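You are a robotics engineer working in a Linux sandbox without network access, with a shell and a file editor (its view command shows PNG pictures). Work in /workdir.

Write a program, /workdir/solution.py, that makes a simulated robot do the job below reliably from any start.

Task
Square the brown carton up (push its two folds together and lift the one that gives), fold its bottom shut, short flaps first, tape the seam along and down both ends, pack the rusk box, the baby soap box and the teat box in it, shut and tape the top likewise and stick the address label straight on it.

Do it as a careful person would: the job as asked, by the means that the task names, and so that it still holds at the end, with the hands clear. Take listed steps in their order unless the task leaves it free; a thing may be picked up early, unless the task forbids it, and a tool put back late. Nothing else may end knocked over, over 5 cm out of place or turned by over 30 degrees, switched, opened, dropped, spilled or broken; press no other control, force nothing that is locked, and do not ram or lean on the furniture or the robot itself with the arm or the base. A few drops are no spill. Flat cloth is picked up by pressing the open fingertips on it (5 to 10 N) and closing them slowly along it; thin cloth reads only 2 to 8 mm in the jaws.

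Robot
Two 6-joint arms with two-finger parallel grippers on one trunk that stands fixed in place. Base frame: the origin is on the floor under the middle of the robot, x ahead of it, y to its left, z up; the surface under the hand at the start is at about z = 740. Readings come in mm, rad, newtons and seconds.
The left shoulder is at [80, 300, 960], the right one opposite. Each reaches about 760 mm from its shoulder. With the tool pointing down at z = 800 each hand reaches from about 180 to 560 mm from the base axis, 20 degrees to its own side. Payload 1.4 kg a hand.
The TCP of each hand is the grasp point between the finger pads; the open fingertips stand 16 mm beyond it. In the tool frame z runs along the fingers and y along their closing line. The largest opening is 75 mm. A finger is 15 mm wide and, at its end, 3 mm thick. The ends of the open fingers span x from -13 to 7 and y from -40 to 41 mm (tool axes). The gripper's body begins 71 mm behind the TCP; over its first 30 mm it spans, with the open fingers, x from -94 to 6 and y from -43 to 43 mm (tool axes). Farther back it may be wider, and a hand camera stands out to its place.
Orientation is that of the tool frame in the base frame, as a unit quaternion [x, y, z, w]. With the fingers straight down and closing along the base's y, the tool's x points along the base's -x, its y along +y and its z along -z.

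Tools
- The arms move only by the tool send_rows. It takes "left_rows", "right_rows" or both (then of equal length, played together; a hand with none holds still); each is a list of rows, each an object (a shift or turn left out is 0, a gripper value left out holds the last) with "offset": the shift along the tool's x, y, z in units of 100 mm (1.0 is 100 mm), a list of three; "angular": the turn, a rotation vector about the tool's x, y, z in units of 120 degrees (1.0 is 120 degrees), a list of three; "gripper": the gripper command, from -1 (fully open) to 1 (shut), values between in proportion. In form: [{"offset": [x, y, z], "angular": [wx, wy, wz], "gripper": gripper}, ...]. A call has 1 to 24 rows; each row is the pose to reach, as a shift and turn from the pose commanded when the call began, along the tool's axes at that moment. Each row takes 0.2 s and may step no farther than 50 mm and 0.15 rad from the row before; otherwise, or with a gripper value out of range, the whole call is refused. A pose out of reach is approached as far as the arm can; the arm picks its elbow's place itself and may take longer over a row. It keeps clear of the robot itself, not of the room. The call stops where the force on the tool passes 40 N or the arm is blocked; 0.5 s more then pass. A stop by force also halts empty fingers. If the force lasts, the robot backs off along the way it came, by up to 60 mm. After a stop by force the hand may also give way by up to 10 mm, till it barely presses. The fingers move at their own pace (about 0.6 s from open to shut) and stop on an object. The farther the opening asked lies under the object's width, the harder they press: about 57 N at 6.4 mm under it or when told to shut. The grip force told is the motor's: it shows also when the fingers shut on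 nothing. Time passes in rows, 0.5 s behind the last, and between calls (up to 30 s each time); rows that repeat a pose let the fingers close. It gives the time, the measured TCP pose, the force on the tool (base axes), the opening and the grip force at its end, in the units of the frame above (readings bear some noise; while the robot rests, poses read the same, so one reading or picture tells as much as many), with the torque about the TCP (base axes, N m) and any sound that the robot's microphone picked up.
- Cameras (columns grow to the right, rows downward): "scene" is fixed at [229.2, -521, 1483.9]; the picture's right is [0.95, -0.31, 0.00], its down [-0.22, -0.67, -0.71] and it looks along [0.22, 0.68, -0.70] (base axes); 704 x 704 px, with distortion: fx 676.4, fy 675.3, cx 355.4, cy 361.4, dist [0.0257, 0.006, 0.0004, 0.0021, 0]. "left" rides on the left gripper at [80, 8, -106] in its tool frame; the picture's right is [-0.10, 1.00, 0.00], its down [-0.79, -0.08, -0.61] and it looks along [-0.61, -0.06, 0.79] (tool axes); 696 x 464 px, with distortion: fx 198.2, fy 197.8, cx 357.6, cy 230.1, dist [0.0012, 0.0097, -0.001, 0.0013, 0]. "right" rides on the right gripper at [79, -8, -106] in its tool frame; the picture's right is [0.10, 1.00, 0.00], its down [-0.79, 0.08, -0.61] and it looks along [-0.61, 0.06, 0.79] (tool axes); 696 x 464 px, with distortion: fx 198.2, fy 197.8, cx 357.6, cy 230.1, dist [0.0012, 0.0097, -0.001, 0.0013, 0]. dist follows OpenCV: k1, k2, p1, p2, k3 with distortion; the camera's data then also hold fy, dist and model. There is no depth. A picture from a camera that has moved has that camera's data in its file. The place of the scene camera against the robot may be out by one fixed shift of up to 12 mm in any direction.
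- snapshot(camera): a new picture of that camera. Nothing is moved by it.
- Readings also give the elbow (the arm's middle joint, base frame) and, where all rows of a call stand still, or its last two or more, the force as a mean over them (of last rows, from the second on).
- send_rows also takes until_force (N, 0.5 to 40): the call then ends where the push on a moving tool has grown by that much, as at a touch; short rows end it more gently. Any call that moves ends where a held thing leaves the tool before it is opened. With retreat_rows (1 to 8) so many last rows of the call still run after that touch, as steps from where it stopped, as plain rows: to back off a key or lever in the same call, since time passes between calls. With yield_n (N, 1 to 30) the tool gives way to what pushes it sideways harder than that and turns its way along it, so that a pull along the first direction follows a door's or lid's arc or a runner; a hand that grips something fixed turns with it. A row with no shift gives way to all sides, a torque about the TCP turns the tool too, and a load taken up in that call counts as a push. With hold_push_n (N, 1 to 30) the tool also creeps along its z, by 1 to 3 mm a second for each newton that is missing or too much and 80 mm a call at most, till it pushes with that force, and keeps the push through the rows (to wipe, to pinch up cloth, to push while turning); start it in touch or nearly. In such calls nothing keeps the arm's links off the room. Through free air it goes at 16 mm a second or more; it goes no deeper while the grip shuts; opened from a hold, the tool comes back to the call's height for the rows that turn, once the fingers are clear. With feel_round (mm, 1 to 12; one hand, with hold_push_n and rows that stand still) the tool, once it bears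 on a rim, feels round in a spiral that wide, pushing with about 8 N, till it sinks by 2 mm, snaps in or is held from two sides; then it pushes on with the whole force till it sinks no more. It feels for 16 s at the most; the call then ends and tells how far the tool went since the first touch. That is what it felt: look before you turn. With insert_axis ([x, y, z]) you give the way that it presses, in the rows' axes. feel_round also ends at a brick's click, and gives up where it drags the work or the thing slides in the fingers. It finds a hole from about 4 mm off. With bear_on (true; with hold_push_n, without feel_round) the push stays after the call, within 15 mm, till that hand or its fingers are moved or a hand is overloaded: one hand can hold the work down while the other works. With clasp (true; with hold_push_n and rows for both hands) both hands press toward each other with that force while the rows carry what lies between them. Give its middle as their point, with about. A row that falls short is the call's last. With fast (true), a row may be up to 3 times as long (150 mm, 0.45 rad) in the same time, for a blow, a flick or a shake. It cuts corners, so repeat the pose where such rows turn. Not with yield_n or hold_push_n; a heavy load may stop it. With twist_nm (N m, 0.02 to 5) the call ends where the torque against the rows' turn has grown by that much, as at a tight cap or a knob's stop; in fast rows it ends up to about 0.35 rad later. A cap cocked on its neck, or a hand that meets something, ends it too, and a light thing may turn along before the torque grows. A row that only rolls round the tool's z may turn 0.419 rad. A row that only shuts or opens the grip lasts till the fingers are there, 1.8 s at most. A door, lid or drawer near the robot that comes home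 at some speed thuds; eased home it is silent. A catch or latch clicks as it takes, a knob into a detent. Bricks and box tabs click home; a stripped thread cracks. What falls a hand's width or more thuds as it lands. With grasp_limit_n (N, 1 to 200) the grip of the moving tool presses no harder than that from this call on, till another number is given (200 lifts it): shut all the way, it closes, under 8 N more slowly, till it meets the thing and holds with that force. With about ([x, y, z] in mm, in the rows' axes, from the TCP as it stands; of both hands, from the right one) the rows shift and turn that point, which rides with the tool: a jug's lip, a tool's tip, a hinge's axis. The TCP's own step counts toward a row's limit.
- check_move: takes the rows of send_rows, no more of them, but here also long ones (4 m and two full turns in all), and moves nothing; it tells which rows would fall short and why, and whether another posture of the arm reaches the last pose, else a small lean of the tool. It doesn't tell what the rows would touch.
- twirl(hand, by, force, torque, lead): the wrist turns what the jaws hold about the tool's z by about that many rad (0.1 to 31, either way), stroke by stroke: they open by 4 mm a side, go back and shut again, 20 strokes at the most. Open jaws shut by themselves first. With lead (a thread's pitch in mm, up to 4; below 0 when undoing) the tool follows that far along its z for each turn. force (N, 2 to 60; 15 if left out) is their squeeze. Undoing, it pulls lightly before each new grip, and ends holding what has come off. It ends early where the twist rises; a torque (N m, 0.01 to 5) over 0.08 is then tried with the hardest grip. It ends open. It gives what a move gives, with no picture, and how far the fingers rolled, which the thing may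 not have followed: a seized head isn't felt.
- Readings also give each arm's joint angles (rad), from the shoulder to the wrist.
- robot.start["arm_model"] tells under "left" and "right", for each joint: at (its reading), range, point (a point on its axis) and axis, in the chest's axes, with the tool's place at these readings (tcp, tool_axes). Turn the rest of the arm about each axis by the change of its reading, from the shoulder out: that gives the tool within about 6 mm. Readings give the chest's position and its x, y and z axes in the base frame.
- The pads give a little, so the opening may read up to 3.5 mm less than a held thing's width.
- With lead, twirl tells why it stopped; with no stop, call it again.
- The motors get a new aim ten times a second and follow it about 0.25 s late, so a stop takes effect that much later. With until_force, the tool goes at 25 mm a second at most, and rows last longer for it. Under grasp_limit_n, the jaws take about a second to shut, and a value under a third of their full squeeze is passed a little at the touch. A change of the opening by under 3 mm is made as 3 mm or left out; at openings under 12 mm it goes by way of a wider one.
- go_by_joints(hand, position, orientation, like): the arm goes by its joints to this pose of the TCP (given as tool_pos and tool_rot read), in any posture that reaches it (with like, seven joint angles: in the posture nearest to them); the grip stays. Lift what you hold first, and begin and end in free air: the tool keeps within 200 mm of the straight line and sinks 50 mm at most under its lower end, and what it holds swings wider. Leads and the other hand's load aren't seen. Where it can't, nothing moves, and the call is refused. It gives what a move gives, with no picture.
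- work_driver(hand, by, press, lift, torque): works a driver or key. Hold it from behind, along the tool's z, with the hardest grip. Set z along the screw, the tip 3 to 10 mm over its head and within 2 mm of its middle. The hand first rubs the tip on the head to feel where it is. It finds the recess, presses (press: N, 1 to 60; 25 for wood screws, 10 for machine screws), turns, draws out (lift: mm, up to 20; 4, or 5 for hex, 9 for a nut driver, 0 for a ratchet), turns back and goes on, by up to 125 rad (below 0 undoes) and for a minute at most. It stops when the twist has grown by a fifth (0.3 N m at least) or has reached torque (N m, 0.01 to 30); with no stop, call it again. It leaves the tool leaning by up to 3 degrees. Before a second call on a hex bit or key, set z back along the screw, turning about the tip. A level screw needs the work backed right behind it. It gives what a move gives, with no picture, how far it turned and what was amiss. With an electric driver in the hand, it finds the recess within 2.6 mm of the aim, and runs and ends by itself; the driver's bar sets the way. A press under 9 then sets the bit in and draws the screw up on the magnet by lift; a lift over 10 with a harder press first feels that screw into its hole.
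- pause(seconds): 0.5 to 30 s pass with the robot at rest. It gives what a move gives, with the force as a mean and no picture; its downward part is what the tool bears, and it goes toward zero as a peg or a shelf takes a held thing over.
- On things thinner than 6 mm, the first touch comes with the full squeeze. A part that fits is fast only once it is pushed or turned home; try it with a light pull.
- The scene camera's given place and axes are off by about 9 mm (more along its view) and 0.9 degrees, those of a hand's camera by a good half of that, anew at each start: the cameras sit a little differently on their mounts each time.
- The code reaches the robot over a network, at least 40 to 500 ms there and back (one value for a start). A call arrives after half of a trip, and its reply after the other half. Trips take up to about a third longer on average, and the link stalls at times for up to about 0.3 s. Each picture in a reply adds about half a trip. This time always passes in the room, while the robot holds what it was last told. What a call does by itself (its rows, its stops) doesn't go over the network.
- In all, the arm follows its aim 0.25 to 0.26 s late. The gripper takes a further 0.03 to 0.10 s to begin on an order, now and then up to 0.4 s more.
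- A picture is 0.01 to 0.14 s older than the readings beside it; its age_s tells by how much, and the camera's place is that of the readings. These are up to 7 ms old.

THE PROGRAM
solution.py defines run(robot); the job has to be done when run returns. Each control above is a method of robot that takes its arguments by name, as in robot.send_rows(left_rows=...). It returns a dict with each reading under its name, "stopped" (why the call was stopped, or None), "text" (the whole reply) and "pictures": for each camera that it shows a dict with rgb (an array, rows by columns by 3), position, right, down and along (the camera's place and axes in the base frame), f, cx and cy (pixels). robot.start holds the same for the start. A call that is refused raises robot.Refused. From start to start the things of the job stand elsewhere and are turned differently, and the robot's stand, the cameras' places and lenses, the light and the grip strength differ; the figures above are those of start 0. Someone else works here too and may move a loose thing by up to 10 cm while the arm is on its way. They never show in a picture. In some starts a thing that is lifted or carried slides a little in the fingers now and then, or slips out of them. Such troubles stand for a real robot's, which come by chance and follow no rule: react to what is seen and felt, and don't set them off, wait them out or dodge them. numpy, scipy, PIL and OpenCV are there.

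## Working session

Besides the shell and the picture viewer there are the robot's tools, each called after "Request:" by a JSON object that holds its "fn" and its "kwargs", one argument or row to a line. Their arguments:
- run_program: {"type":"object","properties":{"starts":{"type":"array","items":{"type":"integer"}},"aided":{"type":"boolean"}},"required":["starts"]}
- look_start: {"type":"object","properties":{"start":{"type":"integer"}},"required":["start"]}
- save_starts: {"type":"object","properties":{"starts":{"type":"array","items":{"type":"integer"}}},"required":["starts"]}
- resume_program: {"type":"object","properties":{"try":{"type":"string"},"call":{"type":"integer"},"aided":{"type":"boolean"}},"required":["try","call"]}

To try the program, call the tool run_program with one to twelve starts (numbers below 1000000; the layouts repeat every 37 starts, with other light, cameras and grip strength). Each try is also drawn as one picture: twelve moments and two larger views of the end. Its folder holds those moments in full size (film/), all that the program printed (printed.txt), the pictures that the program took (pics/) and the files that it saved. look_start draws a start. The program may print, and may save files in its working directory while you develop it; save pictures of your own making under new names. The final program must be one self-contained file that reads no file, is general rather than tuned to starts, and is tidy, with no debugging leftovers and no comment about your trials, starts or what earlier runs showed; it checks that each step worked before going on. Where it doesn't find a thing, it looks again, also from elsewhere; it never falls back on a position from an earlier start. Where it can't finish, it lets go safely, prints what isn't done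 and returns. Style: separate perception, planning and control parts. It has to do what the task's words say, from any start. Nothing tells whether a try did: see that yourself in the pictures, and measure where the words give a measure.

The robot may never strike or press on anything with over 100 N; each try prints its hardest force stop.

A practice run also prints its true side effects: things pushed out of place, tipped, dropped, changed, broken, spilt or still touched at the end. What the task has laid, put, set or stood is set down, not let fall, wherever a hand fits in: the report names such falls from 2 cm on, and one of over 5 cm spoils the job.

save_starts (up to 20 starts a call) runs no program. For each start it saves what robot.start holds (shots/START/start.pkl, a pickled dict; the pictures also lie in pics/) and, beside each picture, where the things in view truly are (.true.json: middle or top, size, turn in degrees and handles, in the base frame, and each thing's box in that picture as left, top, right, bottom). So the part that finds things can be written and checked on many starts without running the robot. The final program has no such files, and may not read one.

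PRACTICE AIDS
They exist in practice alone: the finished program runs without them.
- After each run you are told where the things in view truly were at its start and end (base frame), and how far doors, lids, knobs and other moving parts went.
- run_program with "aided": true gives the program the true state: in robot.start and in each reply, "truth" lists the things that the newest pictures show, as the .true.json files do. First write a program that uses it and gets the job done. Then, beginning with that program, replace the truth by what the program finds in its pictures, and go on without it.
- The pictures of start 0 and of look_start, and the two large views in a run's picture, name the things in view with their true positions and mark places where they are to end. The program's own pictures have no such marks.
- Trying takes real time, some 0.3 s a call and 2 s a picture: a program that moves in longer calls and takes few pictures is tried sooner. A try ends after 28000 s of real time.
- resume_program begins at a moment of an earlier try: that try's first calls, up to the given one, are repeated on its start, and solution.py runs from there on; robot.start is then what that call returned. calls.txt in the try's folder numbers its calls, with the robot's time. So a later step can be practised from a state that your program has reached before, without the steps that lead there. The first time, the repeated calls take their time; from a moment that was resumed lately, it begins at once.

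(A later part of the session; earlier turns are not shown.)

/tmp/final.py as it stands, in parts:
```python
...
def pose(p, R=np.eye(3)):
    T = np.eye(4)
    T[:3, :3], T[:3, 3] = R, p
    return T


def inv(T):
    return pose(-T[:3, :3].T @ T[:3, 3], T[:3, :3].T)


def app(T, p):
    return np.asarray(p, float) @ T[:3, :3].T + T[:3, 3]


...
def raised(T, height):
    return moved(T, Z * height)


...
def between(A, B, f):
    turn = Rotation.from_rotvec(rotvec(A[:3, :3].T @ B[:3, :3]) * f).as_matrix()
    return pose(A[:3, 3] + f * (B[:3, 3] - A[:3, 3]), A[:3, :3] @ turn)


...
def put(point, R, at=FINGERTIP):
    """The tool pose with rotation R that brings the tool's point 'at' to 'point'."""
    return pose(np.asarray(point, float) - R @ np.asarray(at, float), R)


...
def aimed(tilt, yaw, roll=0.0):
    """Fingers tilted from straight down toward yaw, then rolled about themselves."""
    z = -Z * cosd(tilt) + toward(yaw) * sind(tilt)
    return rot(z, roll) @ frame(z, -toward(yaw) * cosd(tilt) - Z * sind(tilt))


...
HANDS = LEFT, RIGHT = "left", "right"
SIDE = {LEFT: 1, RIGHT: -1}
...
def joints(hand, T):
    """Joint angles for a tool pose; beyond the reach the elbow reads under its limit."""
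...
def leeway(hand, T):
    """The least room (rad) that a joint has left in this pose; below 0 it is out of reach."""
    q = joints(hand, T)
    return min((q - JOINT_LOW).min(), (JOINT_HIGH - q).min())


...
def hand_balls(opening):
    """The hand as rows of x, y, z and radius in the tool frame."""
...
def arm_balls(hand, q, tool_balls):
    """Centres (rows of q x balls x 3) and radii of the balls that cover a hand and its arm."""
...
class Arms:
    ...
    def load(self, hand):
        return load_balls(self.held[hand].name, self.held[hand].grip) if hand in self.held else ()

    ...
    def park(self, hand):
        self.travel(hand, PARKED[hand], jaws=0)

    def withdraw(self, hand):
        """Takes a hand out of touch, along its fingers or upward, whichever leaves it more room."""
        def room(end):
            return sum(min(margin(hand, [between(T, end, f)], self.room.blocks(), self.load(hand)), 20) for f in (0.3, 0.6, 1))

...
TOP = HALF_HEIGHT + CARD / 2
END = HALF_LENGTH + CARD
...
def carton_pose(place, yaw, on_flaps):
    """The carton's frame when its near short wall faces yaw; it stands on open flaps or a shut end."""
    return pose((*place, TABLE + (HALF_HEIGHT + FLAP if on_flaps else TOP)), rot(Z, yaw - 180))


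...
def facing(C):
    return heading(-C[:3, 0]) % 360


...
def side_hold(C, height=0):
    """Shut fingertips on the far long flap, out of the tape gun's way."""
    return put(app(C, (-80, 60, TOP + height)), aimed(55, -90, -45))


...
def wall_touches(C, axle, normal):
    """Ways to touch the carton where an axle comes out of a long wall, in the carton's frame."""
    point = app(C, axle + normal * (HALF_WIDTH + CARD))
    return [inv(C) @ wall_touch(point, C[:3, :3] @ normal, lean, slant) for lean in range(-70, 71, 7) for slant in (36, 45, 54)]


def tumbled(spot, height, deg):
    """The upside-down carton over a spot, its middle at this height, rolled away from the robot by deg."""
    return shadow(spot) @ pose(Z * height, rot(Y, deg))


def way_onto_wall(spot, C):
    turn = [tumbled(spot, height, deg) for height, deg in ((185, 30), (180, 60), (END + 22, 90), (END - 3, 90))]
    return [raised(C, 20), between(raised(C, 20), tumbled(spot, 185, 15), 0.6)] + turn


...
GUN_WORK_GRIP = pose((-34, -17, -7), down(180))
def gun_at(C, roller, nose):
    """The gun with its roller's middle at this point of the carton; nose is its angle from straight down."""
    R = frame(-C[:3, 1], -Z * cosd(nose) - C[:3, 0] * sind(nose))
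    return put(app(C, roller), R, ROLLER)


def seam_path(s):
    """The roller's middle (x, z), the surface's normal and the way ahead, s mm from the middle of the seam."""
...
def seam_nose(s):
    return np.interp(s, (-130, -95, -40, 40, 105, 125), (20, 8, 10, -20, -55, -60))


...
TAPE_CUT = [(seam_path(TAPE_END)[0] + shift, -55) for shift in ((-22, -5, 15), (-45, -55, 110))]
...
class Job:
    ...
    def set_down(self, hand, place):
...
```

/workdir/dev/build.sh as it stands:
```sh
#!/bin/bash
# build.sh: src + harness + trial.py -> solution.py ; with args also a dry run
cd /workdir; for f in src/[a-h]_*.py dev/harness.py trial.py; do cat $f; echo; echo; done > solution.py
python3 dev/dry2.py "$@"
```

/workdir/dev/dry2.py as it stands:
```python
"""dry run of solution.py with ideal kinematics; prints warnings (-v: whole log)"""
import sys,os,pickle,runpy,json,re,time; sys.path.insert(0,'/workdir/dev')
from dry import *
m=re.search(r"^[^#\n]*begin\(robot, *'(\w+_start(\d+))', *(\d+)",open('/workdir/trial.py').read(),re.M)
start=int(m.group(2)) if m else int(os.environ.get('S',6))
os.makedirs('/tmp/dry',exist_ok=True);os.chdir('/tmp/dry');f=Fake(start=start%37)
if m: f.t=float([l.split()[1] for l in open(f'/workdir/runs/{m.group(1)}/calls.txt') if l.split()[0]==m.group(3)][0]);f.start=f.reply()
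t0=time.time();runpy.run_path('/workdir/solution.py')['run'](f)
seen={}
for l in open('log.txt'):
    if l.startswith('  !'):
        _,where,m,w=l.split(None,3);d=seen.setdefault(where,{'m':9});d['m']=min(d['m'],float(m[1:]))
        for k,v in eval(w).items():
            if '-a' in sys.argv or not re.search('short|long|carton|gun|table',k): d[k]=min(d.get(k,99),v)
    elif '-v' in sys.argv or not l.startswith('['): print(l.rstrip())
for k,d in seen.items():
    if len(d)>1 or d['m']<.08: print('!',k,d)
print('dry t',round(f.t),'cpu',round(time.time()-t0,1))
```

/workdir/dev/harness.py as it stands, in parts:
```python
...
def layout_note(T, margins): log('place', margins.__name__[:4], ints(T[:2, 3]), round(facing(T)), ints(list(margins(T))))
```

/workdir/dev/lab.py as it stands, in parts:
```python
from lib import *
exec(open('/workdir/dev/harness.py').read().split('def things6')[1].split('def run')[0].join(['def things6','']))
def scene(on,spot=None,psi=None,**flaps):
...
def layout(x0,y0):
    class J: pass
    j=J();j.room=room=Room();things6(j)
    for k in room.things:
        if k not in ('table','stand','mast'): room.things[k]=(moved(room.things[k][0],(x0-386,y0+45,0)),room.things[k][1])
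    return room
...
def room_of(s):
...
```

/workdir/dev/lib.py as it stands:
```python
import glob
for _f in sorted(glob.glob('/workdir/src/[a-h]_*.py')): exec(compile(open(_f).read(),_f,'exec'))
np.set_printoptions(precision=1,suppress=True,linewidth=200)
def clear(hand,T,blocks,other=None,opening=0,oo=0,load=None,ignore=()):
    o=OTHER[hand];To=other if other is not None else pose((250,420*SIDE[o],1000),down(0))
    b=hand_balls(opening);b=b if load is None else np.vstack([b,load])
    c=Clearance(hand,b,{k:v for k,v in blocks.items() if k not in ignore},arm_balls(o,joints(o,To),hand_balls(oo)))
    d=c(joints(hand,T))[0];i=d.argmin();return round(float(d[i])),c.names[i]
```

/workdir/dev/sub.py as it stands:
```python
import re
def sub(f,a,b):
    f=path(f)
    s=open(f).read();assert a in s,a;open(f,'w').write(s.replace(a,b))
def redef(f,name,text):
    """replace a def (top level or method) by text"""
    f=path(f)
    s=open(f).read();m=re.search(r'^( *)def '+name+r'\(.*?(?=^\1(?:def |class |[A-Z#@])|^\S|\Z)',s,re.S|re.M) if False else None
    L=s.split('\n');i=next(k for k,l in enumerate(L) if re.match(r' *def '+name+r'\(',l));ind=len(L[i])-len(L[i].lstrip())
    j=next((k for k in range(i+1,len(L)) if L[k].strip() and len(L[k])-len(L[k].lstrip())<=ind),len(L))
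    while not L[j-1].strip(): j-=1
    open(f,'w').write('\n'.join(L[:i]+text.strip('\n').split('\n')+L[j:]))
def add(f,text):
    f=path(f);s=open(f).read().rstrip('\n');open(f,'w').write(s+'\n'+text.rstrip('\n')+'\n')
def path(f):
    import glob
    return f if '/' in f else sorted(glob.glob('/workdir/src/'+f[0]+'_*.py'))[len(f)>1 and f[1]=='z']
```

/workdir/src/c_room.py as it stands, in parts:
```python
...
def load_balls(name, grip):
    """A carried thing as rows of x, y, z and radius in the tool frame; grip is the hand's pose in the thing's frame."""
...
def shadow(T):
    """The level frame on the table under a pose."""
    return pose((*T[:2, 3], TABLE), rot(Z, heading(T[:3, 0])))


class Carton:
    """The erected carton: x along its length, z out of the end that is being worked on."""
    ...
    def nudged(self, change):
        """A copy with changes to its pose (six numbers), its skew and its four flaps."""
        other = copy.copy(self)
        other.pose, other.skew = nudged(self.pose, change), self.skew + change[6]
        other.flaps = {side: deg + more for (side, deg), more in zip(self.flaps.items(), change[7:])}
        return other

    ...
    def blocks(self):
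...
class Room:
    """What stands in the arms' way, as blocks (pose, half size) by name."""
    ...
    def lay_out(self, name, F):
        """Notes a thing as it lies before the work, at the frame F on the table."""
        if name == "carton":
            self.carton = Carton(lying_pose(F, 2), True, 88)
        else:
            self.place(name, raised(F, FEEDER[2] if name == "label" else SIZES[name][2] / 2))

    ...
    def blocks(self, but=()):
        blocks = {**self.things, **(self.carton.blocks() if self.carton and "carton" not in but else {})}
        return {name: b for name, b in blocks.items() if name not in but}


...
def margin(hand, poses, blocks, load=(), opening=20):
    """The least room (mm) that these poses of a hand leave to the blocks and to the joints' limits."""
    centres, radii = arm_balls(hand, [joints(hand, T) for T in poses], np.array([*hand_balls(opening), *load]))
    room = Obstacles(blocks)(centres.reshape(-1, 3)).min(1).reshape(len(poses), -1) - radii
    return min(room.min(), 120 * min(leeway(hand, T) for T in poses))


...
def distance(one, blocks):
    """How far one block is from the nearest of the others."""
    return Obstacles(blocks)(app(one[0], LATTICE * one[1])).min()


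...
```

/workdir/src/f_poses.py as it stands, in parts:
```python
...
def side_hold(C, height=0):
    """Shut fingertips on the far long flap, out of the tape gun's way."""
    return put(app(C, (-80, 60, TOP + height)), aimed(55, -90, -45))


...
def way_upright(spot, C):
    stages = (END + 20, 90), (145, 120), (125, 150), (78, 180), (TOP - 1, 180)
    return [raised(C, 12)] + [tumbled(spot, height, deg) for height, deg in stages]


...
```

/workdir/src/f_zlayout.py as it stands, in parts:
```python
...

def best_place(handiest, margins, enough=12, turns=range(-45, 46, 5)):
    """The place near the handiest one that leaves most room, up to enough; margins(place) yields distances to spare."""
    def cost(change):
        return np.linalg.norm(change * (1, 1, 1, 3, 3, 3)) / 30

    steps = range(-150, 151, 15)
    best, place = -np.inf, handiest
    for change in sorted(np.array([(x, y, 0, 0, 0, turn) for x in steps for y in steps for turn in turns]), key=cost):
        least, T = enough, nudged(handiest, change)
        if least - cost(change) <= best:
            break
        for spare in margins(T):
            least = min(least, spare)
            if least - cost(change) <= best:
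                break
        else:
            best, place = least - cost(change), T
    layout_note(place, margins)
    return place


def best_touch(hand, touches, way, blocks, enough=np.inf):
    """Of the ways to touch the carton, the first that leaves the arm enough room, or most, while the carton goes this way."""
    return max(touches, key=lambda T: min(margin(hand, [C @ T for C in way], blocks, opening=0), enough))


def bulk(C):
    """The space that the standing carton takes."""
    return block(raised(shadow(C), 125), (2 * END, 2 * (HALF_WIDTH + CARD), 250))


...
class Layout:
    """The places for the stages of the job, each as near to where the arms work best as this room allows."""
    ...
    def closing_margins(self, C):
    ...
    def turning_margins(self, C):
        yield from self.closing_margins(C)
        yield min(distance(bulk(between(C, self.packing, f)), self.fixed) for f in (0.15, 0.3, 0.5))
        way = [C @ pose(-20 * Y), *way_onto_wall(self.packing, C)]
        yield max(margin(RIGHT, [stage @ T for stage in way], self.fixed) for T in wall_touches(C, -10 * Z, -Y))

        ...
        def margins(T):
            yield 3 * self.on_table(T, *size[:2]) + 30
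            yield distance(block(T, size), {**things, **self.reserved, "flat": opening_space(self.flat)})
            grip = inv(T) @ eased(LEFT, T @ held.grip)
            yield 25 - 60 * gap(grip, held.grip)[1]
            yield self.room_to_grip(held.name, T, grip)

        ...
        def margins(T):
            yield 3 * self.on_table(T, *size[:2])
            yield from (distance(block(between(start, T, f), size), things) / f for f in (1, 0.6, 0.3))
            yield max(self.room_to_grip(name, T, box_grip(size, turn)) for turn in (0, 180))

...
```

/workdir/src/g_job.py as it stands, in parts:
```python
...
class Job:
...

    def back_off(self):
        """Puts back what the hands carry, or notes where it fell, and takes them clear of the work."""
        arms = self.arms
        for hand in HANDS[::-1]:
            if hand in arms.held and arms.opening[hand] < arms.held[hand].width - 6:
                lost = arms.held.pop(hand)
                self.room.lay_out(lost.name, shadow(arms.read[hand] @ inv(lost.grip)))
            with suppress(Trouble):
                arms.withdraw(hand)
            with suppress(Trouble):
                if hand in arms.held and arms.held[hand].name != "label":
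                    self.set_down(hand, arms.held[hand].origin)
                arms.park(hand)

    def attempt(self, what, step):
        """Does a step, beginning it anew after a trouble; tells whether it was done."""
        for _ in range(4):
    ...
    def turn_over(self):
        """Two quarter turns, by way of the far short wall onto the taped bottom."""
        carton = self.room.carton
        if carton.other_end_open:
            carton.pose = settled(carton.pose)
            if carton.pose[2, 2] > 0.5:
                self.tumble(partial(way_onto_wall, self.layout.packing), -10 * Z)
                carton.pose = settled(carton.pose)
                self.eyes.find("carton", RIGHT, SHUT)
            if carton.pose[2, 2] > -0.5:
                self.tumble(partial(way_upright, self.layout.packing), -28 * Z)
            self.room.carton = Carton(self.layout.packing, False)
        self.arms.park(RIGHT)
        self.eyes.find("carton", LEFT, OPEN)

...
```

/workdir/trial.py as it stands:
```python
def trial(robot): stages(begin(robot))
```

View /workdir/m.png

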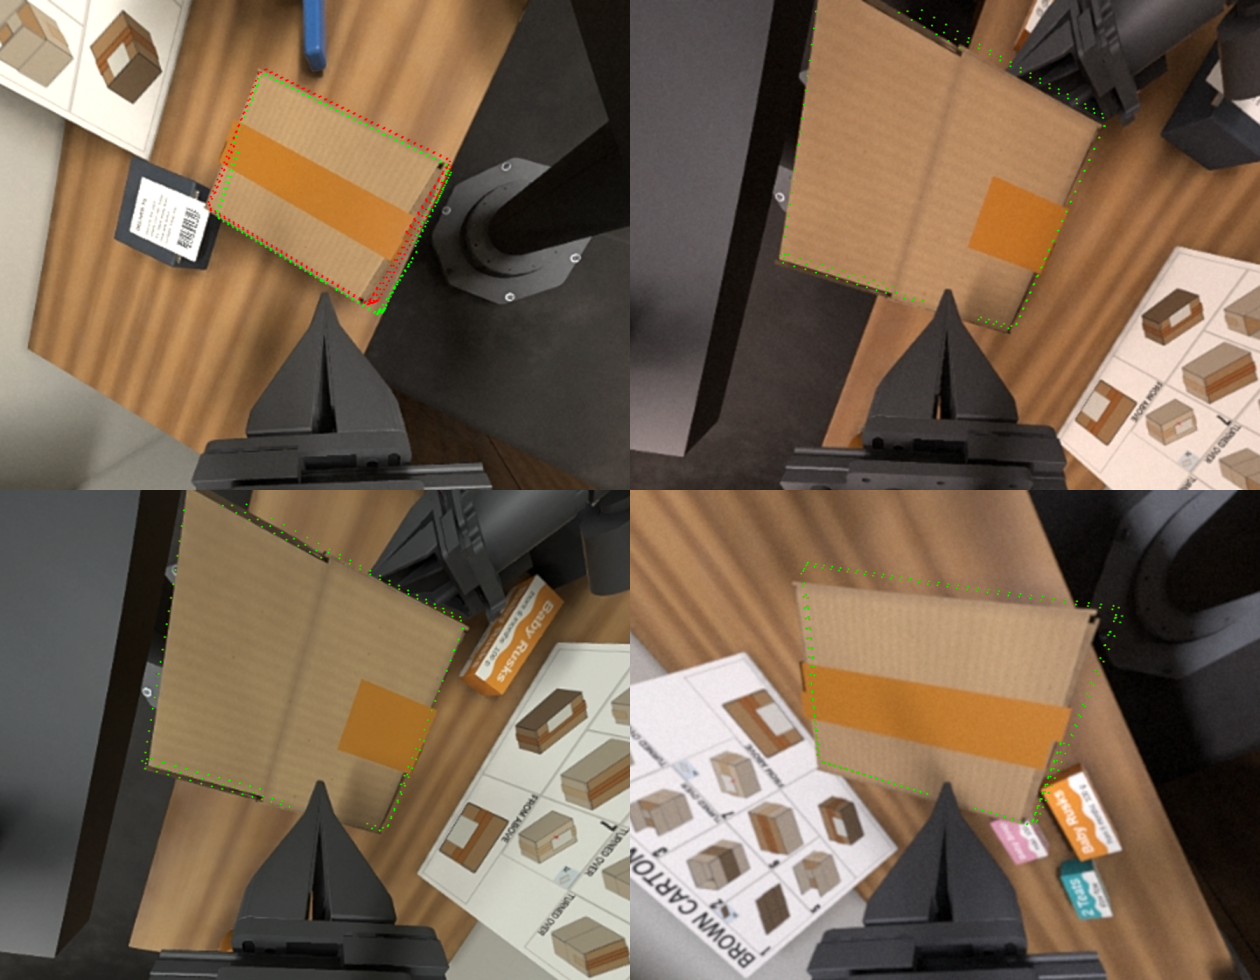

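```bash
cd /workdir; python3 - <<'EOF'
import sys; sys.path.insert(0,'/workdir/dev')
from sub import *
redef('fz','best_place','''
def best_on_grid(middle, margins, enough, shifts, turns):
    """The place round a middle one that leaves most room, up to enough; margins(place) yields distances to spare."""
    def cost(change):
        return np.linalg.norm(change * (1, 1, 1, 3, 3, 3)) / 30

    best, place = -np.inf, middle
    for change in sorted(np.array([(x, y, 0, 0, 0, turn) for x in shifts for y in shifts for turn in turns]), key=cost):
        least, T = enough, nudged(middle, change)
        if least - cost(change) <= best:
            break
        for spare in margins(T):
            least = min(least, spare)
            if least - cost(change) <= best:
                break
        else:
            best, place = least - cost(change), T
    return place


def best_place(handiest, margins, enough=12, turns=range(-45, 46, 5)):
    rough = best_on_grid(handiest, margins, enough, range(-150, 151, 15), turns)
    layout_note(best_on_grid(rough, margins, enough, range(-12, 13, 4), (0,)), margins)
    return best_on_grid(rough, margins, enough, range(-12, 13, 4), (0,))
''')
sub('fz','''for f in (0.15, 0.3, 0.5))
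''','''for f in (0.15, 0.3, 0.5)) - 8
''')
EOF
cat > dev/lq.py <<'EOF'
import sys; sys.path.insert(0,'/workdir/dev')
from lab import *
import lib,pickle,glob
lib.layout_note=lambda T,m: m.__name__[:4] in sys.argv[1] and print('place',m.__name__[:4],T[:2,3].round(),round(facing(T)),np.round(list(m(T))))
for run in sys.argv[2:]:
    f=sorted(glob.glob(f'/workdir/runs/{run}/state_*.pkl'),key=lambda f:int(f.split('_')[-1][:-4]))[0]
    st=pickle.load(open(f,'rb'));r=Room();r.things=st['things'];r.carton=Carton(None,0);vars(r.carton).update(st['carton']);Layout(r)
EOF
python3 dev/lq.py turn,clos,stan 094_start1 094_start15 094_start18 093_start33; S=1 dev/build.sh | tail -40 | cut -c1-160
```

```text
place turn [416.  19.] 143 [42.  2.  5.  2.  1. 32.  6. 22.]
place stan [401.  19.] 143 [14. 25.]
place clos [ 390. -117.] 123 [117.   9.   7.  21.  23.  52.]
place turn [401.  -4.] 138 [54. -3. -2. -1.  5. 42.  4.  3.]
place stan [386.  11.] 138 [18. 29.]
place clos [ 390. -117.] 123 [119.   8.   7.  21.  23.  52.]
place turn [401.  -4.] 138 [53. -2. -2. -1.  5. 42.  5.  3.]
place stan [386.  11.] 138 [19. 29.]
place clos [ 386. -117.] 123 [115.  10.   7.  22.  22.  52.]
place turn [435. -60.] 138 [17. 35. 28. 41. 18. 52. 49. 15.]
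place stan [435. -60.] 138 [35. 14.]
place clos [ 420. -117.] 123 [41. 15. 14. 12. 24. 56.]
TROUBLE @250 no free way for the right arm tape_end:2112 set_down:1668 travel:656 plan_path:528
lowered 0 0.0
== tape the bottom: call 274 t 512
== turn the carton over: call 310 t 579
pick rusk box [0.1 0. ] 24
lowered 0 0.0
== pack the rusk box: call 329 t 613
pick baby soap box [0. 0.] 45
lowered 0 0.0
== pack the baby soap box: call 348 t 644
pick teat box [0.1 0. ] 10
lowered 0 -0.0
== pack the teat box: call 364 t 674
== short: call 412 t 756
== fold the top: call 432 t 799
gun roll 0.0 0.0
hub 1.0
lowered 0 -0.0
== tape the top: call 498 t 926
place labe [390,-222] 123 [188,47,27,29,43]
higher left -0.0
higher right -0.0
== take the label: call 523 t 971
== stick the label on: call 546 t 1013
gun roll 0.0 0.0
lowered 0 -0.0
== put the tape gun back: call 564 t 1048
! let_go:1664 {'m': 0.14, 'l:rusk box': -18, 'l:baby soap box': -14, 'l:teat box': -14}
! set_down:1671 {'m': 0.14, 'l:rusk box': -5, 'l:baby soap box': -5}
! roll_long_flap:1881 {'m': 0.02}
! fold_long_flaps:1915 {'m': -0.04}
! roll_tape:1949 {'m': 0.14, 'r:other arm': -7}
! roll_over_edge:1963 {'m': 0.36, 'r:other arm': -7}
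! tape_seam:2001 {'m': 0.17, 'r:other arm': -11}
! tape_seam:2004 {'m': 0.59, 'l:other arm': 7}
! stow:2076 {'m': 0.33, 'l:rusk box': 2}
! stow:2079 {'m': 0.17, 'l:rusk box': -5, 'l:baby soap box': -5, 'l:teat box': -2}
! take_label:2128 {'m': 0.43, 'l:label': 0}
! lay_label:2140 {'m': 0.47, 'l:other arm': 6}
dry t 1048 cpu 41.1
```

```bash
cd /workdir; cat dev/dry2.py | tail -15; grep -n "TROUBLE\|^place\|FAIL" /tmp/dry*/log.txt | cut -c1-200
```

```text
m=re.search(r"^[^#\n]*begin\(robot, *'(\w+_start(\d+))', *(\d+)",open('/workdir/trial.py').read(),re.M)
start=int(m.group(2)) if m else int(os.environ.get('S',6))
os.makedirs('/tmp/dry',exist_ok=True);os.chdir('/tmp/dry');f=Fake(start=start%37)
if m: f.t=float([l.split()[1] for l in open(f'/workdir/runs/{m.group(1)}/calls.txt') if l.split()[0]==m.group(3)][0]);f.start=f.reply()
t0=time.time();runpy.run_path('/workdir/solution.py')['run'](f)
seen={}
for l in open('log.txt'):
    if l.startswith('  !'):
        _,where,m,w=l.split(None,3);d=seen.setdefault(where,{'m':9});d['m']=min(d['m'],float(m[1:]))
        for k,v in eval(w).items():
            if '-a' in sys.argv or not re.search('short|long|carton|gun|table',k): d[k]=min(d.get(k,99),v)
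    elif '-v' in sys.argv or not l.startswith('['): print(l.rstrip())
for k,d in seen.items():
    if len(d)>1 or d['m']<.08: print('!',k,d)
print('dry t',round(f.t),'cpu',round(time.time()-t0,1))
1:place open [370,-30] 180 [32,18,22,31]
2:place pack [360,-42] 185 [85,27]
3:place turn [420,19] 143 [41,3,9,2,2,30,7,26]
4:place stan [405,19] 143 [14,25]
5:place clos [390,-117] 123 [114,11,7,21,23,52]
6:place gun_ [280,-440] 45 [296,20,24]
7:place home [28,-521] 147 [35,20]
10:place marg [600,245] 63 [196,19,23,20]
17:place marg [480,215] 55 [38,33,25,17]
204:TROUBLE @250 no free way for the right arm tape_end:2112 set_down:1668 travel:656 plan_path:528
416:place labe [390,-222] 123 [188,47,27,29,43]
```

```bash
cd /workdir; cat > /tmp/x.py <<'EOF'
import sys; sys.path.insert(0,'/workdir/dev')
from lab import *
import lib
lib.layout_note=lambda *a:0
r=room_of(1);L=Layout(r)
res=[]
for x in range(390,460,10):
  for y in range(-230,-100,10):
    for yaw in range(112,132,3):
      C=carton_pose((x,y),yaw,True);m=[]
      for s in L.closing_margins(C):
        m.append(s)
        if s<4: break
      else:
        m=list(L.turning_margins(C));res.append((round(min(m[:6]+m[7:])),x,y,yaw,np.round(m)))
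res.sort(key=lambda a:-a[0])
for a in res[:8]: print(a)
_,x,y,yaw,_=res[0];C=carton_pose((x,y),yaw,True)
way = [C @ pose(-20 * Y), *way_onto_wall(L.packing, C)]
T=best_touch(RIGHT,wall_touches(C,-10*Z,-Y),way,L.fixed)
for s in way: print('   t',clear(RIGHT,s@T,L.fixed),round(120*leeway(RIGHT,s@T)),np.degrees(joints(RIGHT,s@T)).round())
EOF
python3 /tmp/x.py
```

```text
(8, 420, -150, 121, array([157.,   8.,  12.,  10.,  35.,  60., -17.,  16.]))
(6, 410, -170, 121, array([164.,  23.,   6.,  18.,  29.,  64., -10.,   6.]))
(6, 410, -160, 121, array([157.,  19.,  12.,  15.,  33.,  62., -10.,   6.]))
(6, 410, -150, 121, array([150.,  15.,  18.,  13.,  36.,  60., -12.,   6.]))
(6, 410, -150, 124, array([152.,  13.,  16.,  26.,  32.,  63., -16.,   6.]))
(6, 410, -140, 121, array([143.,   8.,  24.,  11.,  39.,  57., -17.,   6.]))
(6, 410, -140, 124, array([145.,   6.,  23.,  24.,  35.,  61., -21.,   6.]))
(6, 410, -140, 127, array([147.,   6.,  22.,  37.,  31.,  64., -25.,   6.]))
   t (16, 'stand') 19 [ 52.   0. 166. -32. 157.  54.]
   t (34, 'stand') 29 [ 50.  -2. 161. -27. 155.  51.]
   t (23, 'stand') 19 [ 27. -25. 166. -26.  98.  20.]
   t (88, 'stand') 77 [ 15.  -9. 138.   6.  60.   8.]
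   t (137, 'shelves') 95 [ 12.  12. 110.  43.  56.   9.]
   t (113, 'feeder') 36 [11. 40. 85. 71. 52.  7.]
   t (93, 'feeder') 46 [11. 42. 87. 66. 52.  7.]
```

```bash
cd /workdir; cat > /tmp/x.py <<'EOF'
import sys; sys.path.insert(0,'/workdir/dev')
from lab import *
import lib
lib.layout_note=lambda *a:0
def sweep(L,way):
    P=[between(a,b,f) for a,b in zip(way,way[1:]) for f in np.linspace(0,1,8)]
    return round(min(min(distance(L.fixed[k],Carton(C,True).blocks()) for k in ('label','feeder')) for C in P)),round(min(distance(Carton(C,True).blocks()['carton'],{'s':L.fixed['stand']}) for C in P))
for s,p in ((1,(414,-155,121)),(0,(435,-45,138)),(33,(435,-60,138))):
  r=room_of(s);L=Layout(r);C=carton_pose(p[:2],p[2],True);spot=L.packing
  w=way_onto_wall(spot,C);E=tumbled(spot,185,15);A=raised(C,20)
  mix=lambda f,g:pose(between(A,E,f)[:3,3],between(A,E,g)[:3,:3])
  for n,way in (('old',w),('t.8r.3',[A,mix(.8,.3)]+w[2:]),('t1r.4',[A,mix(1,.4)]+w[2:]),('t.7r.1',[A,mix(.7,.1),mix(1,.6)]+w[2:]),('up',[A,raised(C,100),between(raised(C,100),tumbled(spot,225,15),.6)]+w[2:])):
    out=[]
    for h in HANDS:
        nn=SIDE[h]*Y;W=[C@pose(20*nn),*way];T=best_touch(h,wall_touches(C,-10*Z,nn),W,L.fixed);out.append([round(margin(h,[x@T],L.fixed)) for x in W])
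    print(s,n,sweep(L,[C]+way),*out)
EOF
python3 /tmp/x.py
```

```text
1 old (-6, 27) [25, 52, 112, 99, 99, 48, 56] [10, 26, 18, 77, 95, 36, 46]
1 t.8r.3 (-2, 27) [25, 52, 82, 99, 99, 48, 56] [8, 25, 14, 91, 77, 19, 28]
1 t1r.4 (-4, 27) [25, 52, 88, 99, 99, 48, 56] [10, 26, 10, 77, 95, 36, 46]
1 t.7r.1 (-1, 27) [25, 52, 66, 97, 99, 99, 48, 56] [8, 25, 1, 35, 91, 77, 19, 28]
1 up (-1, 27) [25, 52, 39, 121, 99, 99, 48, 56] [10, 26, 47, 40, 77, 95, 36, 46]
0 old (164, 27) [51, 71, 95, 99, 99, 48, 56] [31, 42, 30, 77, 95, 36, 46]
0 t.8r.3 (164, 27) [51, 71, 98, 99, 99, 48, 56] [33, 46, 17, 91, 77, 19, 28]
0 t1r.4 (164, 27) [51, 71, 96, 99, 99, 48, 56] [19, 31, 20, 90, 82, 25, 34]
0 t.7r.1 (164, 27) [51, 71, 81, 85, 99, 99, 48, 56] [23, 35, 12, 40, 94, 65, 8, 16]
0 up (164, 27) [51, 71, 71, 111, 99, 99, 48, 56] [31, 42, 60, 48, 77, 95, 36, 46]
33 old (44, 41) [65, 69, 91, 96, 114, 63, 73] [25, 36, 29, 82, 85, 25, 35]
33 t.8r.3 (44, 41) [65, 69, 103, 96, 114, 63, 73] [25, 36, 15, 82, 85, 25, 35]
33 t1r.4 (44, 41) [65, 69, 94, 96, 114, 63, 73] [25, 36, 18, 82, 85, 25, 35]
33 t.7r.1 (44, 41) [65, 69, 83, 84, 96, 114, 63, 73] [14, 26, 10, 32, 88, 68, 11, 20]
33 up (44, 41) [65, 69, 69, 104, 96, 114, 63, 73] [25, 36, 54, 48, 82, 85, 25, 35]
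```

```bash
cd /workdir; sed -i "s/distance(L.fixed\[k\],Carton(C,True).blocks())/distance(L.fixed[k],{'c':Carton(C,True).blocks()['carton']})/; s/,(0,(435,-45,138)),(33,(435,-60,138)))/,)/; s/('t1r.4',\[A,mix(1,.4)\]+w\[2:\])/('t.6r.2',[A,mix(.6,.2)]+w[2:])/" /tmp/x.py; python3 /tmp/x.py
```

```text
1 old (-6, 27) [25, 52, 112, 99, 99, 48, 56] [10, 26, 18, 77, 95, 36, 46]
1 t.8r.3 (-2, 27) [25, 52, 82, 99, 99, 48, 56] [8, 25, 14, 91, 77, 19, 28]
1 t.6r.2 (-2, 27) [25, 52, 75, 99, 99, 48, 56] [8, 25, 4, 91, 77, 19, 28]
1 t.7r.1 (6, 27) [25, 52, 66, 97, 99, 99, 48, 56] [8, 25, 1, 35, 91, 77, 19, 28]
1 up (4, 27) [25, 52, 39, 121, 99, 99, 48, 56] [10, 26, 47, 40, 77, 95, 36, 46]
```

```bash
cd /workdir; python3 - <<'EOF'
import sys; sys.path.insert(0,'/workdir/dev')
from sub import *
redef('f','way_onto_wall','''
def way_onto_wall(spot, C, lift):
    stages = (165 + lift, 30), (180, 60), (END + 22, 90), (END - 3, 90)
    lifted = [raised(C, height) for height in range(20, lift + 1, 35)]
    return [*lifted, between(lifted[-1], tumbled(spot, 165 + lift, 15), 0.6)] + [tumbled(spot, *stage) for stage in stages]
''')
sub('f','[tumbled(spot, height, deg) for height, deg in stages]','[tumbled(spot, *stage) for stage in stages]')
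redef('fz','turning_margins','''
    def way_to_packing(self, C):
        """The carton goes there low, unless it has to pass over the feeder."""
        free = min(distance(bulk(between(C, self.packing, f)), self.fixed) for f in (0.15, 0.3, 0.5)) > 15
        return way_onto_wall(self.packing, C, 20 if free else 90)

    def turning_margins(self, C):
        yield from self.closing_margins(C)
        way = [C @ pose(-20 * Y), *self.way_to_packing(C)]
        yield max(margin(RIGHT, [stage @ T for stage in way], self.fixed) for T in wall_touches(C, -10 * Z, -Y))
''')
sub('g','partial(way_onto_wall, self.layout.packing)','self.layout.way_to_packing')
redef('g','back_off','''
    def back_off(self):
        """Takes the hands clear of the work and puts back what they carry, or notes where it fell."""
        arms = self.arms
        for hand in HANDS[::-1]:
            if hand in arms.held and arms.opening[hand] < arms.held[hand].width - 6:
                lost = arms.held.pop(hand)
                self.room.lay_out(lost.name, shadow(arms.read[hand] @ inv(lost.grip)))
            with suppress(Trouble):
                arms.withdraw(hand)
        for hand in sorted(HANDS[::-1], key=arms.held.__contains__) * 2:
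            with suppress(Trouble):
                if hand in arms.held and arms.held[hand].name != "label":
                    self.set_down(hand, arms.held[hand].origin)
                arms.park(hand)
''')
EOF
python3 dev/lq.py turn,clos,stan,gun_ 094_start1 094_start15 094_start18 093_start33; S=1 dev/build.sh | grep -v "^lowered\|^==\|^pick\|^hub\|^gun\|^high" | cut -c1-160
```

```text
place turn [ 416. -154.] 123 [161.  10.   8.  21.  32.  63.  10.]
place stan [ 386. -124.] 123 [16. 19.]
place clos [ 390. -117.] 123 [117.   9.   7.  21.  23.  52.]
place gun_ [ 265. -440.] 50 [276.  22.  22.]
place turn [ 412. -150.] 123 [158.   9.  10.  21.  33.  62.   8.]
place stan [ 382. -135.] 123 [26. 16.]
place clos [ 390. -117.] 123 [119.   8.   7.  21.  23.  52.]
place gun_ [ 265. -436.] 50 [275.  22.  22.]
place turn [ 412. -150.] 123 [156.   8.  13.  21.  33.  62.   8.]
place stan [ 382. -135.] 123 [25. 16.]
place clos [ 386. -117.] 123 [115.  10.   7.  22.  22.  52.]
place gun_ [ 265. -440.] 50 [276.  23.  22.]
place turn [435. -60.] 138 [17. 35. 28. 41. 18. 52. 15.]
place stan [435. -60.] 138 [35. 14.]
place clos [ 420. -117.] 123 [41. 15. 14. 12. 24. 56.]
place gun_ [ 340. -425.] 70 [175.  23.  62.]
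place open [370,-30] 180 [32,18,22,31]
place pack [360,-42] 185 [85,27]
place turn [416,-154] 123 [158,12,11,21,32,63,10]
place stan [386,-124] 123 [18,19]
place clos [390,-117] 123 [114,11,7,21,23,52]
place gun_ [280,-440] 45 [296,20,24]
place home [28,-521] 147 [35,20]
place marg [600,245] 63 [196,19,23,20]
place marg [480,215] 55 [38,33,25,17]
open [32,18,22,31]
table 740.0
table 741.0
place labe [390,-222] 123 [188,47,27,29,43]
! let_go:1669 {'m': 0.14, 'l:rusk box': -18, 'l:baby soap box': -14, 'l:teat box': -14}
! set_down:1676 {'m': 0.14, 'l:rusk box': -5, 'l:baby soap box': -5}
! carry:1845 {'m': 0.02}
! roll_tape:1955 {'m': 0.14, 'r:other arm': -21}
! roll_over_edge:1969 {'m': 0.36, 'r:other arm': -27}
! tape_seam:2007 {'m': 0.17, 'r:other arm': -27}
! tape_seam:2010 {'m': 0.72, 'l:other arm': -14}
! set_down:1673 {'m': 0.39, 'r:other arm': -10}
! stow:2082 {'m': 0.33, 'l:rusk box': 2}
! stow:2085 {'m': 0.17, 'l:rusk box': -5, 'l:baby soap box': -5, 'l:teat box': -2}
! take_label:2134 {'m': 0.43, 'l:label': 0}
! lay_label:2146 {'m': 0.44, 'l:other arm': 6}
dry t 1049 cpu 46.3
```

```bash
cd /workdir; cat > /tmp/x.py <<'EOF'
import sys; sys.path.insert(0,'/workdir/dev')
from lab import *
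def chk(C,H):
    out=[]
    A=arm_balls(LEFT,joints(LEFT,H),hand_balls(0));nb=len(hand_balls(0))
    for ro in [(seam_path(s)[0],seam_nose(s)) for s in (70,105,125,150,180)]+TAPE_CUT:
        T=gun_at(C,*ro)@GUN_WORK_GRIP;B=arm_balls(RIGHT,joints(RIGHT,T),np.array([*hand_balls(22),*load_balls('gun',GUN_WORK_GRIP)]))
        D=cdist(A[0][0],B[0][0])-A[1][:,None]-B[1];i,j=np.unravel_index(D.argmin(),D.shape);out.append(f'{D.min():.0f}({i-nb},{j-nb})')
    return ' '.join(out),round(120*leeway(LEFT,H)),np.degrees(joints(LEFT,H)).round()
for p in ((435,-45,138,1),(465,-72,133,0),(390,-117,123,0),(416,-154,123,1)):
    C=carton_pose(p[:2],p[2],p[3]);print(p,*chk(C,side_hold(C)))
    if p[2]<130:
      for tilt,yaw in ((55,-105),(45,-105),(65,-105),(55,-115)): print('   ',tilt,yaw,*chk(C,put(app(C,(-80,60,TOP)),aimed(tilt,yaw,-45))))
EOF
python3 /tmp/x.py
```

```text
(435, -45, 138, 1) 35(-128,6) 9(1,0) 19(1,0) 34(3,0) 44(2,0) 30(3,0) 36(1,0) 76 [ 17.  26.  96.  36.  38. -18.]
(465, -72, 133, 0) 36(-128,6) 21(1,0) 36(1,0) 43(-37,9) 42(-37,13) 46(-37,11) 30(4,0) 77 [ 18.  41.  90.  25.  39. -15.]
(390, -117, 123, 0) 36(-124,6) 32(1,0) 32(-37,31) 33(-37,9) 31(-37,13) 34(-37,11) 21(4,0) 86 [ 27.  33. 105.   9.  43.  -4.]
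    55 -105 35(-128,6) 16(1,0) 31(3,0) 44(3,0) 47(-37,13) 37(3,0) 21(4,0) 72 [ 26.  43.  86.  35.  37. -26.]
    45 -105 33(1,0) 12(1,0) 29(3,0) 36(-37,11) 36(-37,13) 35(3,0) 14(4,0) 94 [ 29.  42.  82.  42.  47. -25.]
    65 -105 36(-128,6) 17(1,0) 31(3,0) 44(3,0) 51(-124,35) 37(3,0) 29(4,0) 51 [ 24.  44.  90.  27.  26. -25.]
    55 -115 25(1,0) 7(1,0) 13(3,0) 24(3,0) 46(3,0) 18(3,0) 29(4,0) 66 [ 27.  52.  70.  56.  35. -42.]
(416, -154, 123, 1) 36(-124,6) 2(1,0) -4(1,0) 15(1,0) 31(-37,13) 11(1,0) -3(1,0) 89 [29. 34. 86. 25. 45. -0.]
    55 -105 35(-128,6) -22(1,0) -22(1,0) -7(1,0) 17(1,0) -6(1,0) 20(1,2) 74 [ 29.  47.  62.  52.  37. -22.]
    45 -105 35(-128,6) -35(1,0) -31(1,0) -15(1,0) 9(1,0) -13(1,0) 13(1,2) 53 [ 32.  50.  52.  63.  47. -22.]
    65 -105 36(-128,6) -11(1,0) -15(1,0) -1(1,0) 21(1,0) -1(1,0) 27(1,1) 53 [ 26.  45.  71.  41.  27. -19.]
    55 -115 34(-128,6) -12(1,1) -16(1,1) -11(1,1) 1(1,0) -5(1,1) 31(1,39) 17 [ 29.  63.  32.  80.  35. -38.]
```

```bash
cd /workdir; sed -i 's/((55,-105),(45,-105),(65,-105),(55,-115))/((55,-80),(60,-84),(62,-88))/; s/if p\[2\]<130/if 1/' /tmp/x.py; python3 /tmp/x.py | sed 's/([-0-9,]*)//g'
```

```text
(435, -45, 138, 1) 35 9 19 34 44 30 36 76 [ 17.  26.  96.  36.  38. -18.]
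    55 -80 36 18 22 38 36 40 21 86 [ 17.  19. 107.  20.  43.  -3.]
    60 -84 36 17 21 41 47 38 28 72 [ 15.  22. 107.  19.  36.  -7.]
    62 -88 36 14 21 39 48 35 36 63 [ 15.  24. 103.  24.  32. -13.]
(465, -72, 133, 0) 36 21 36 43 42 46 30 77 [ 18.  41.  90.  25.  39. -15.]
    55 -80 36 32 32 33 31 34 23 88 [ 19.  35. 102.   8.  44.  -1.]
    60 -84 36 29 38 40 41 43 28 74 [ 17.  38. 101.   7.  37.  -4.]
    62 -88 36 25 38 45 48 50 33 65 [17. 40. 97. 12. 33. -9.]
(390, -117, 123, 0) 36 32 32 33 31 34 21 86 [ 27.  33. 105.   9.  43.  -4.]
    55 -80 32 21 22 22 13 19 15 100 [ 28.  29. 115.  -5.  50.   9.]
    60 -84 35 26 26 29 28 31 19 85 [ 26.  31. 115.  -9.  43.   6.]
    62 -88 35 32 31 35 37 37 22 76 [ 25.  33. 112.  -6.  38.   2.]
(416, -154, 123, 1) 36 2 -4 15 31 11 -3 89 [29. 34. 86. 25. 45. -0.]
    55 -80 32 18 10 22 13 19 -11 104 [31. 28. 96. 12. 52. 11.]
    60 -84 35 17 7 26 28 21 -6 90 [29. 29. 98.  8. 45.  9.]
    62 -88 35 12 3 21 37 17 -1 80 [28. 31. 96. 10. 40.  6.]
```

```bash
cd /workdir; python3 - <<'EOF'
import sys; sys.path.insert(0,'/workdir/dev')
from sub import *
sub('f','aimed(55, -90, -45)','aimed(58, -85, -45)')
EOF
S=0 dev/build.sh -a | grep "tape_seam\|TROUB\|FAIL\|dry t\|press" | cut -c1-200;  cat trial.py
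```

```text
! press:1898 {'m': 0.33, 'r:far long': -2, 'r:carton': -13, 'r:far short': -2, 'l:near long': -2, 'l:far long': -2, 'l:carton': -20, 'l:near short': -2, 'r:near long': 0, 'r:near short': -1}
! tape_seam:1999 {'m': 0.84, 'l:carton': -12, 'l:near short': -2, 'l:near long': 0, 'l:far long': 0}
! tape_seam:2007 {'m': 0.14, 'r:carton': -13, 'r:near short': 4, 'r:near long': 5, 'r:far long': 5, 'r:other arm': 6}
! tape_seam:2010 {'m': 0.62, 'l:carton': -15, 'l:near short': -2, 'l:far long': -2}
dry t 919 cpu 16.9
def trial(robot): stages(begin(robot))
```

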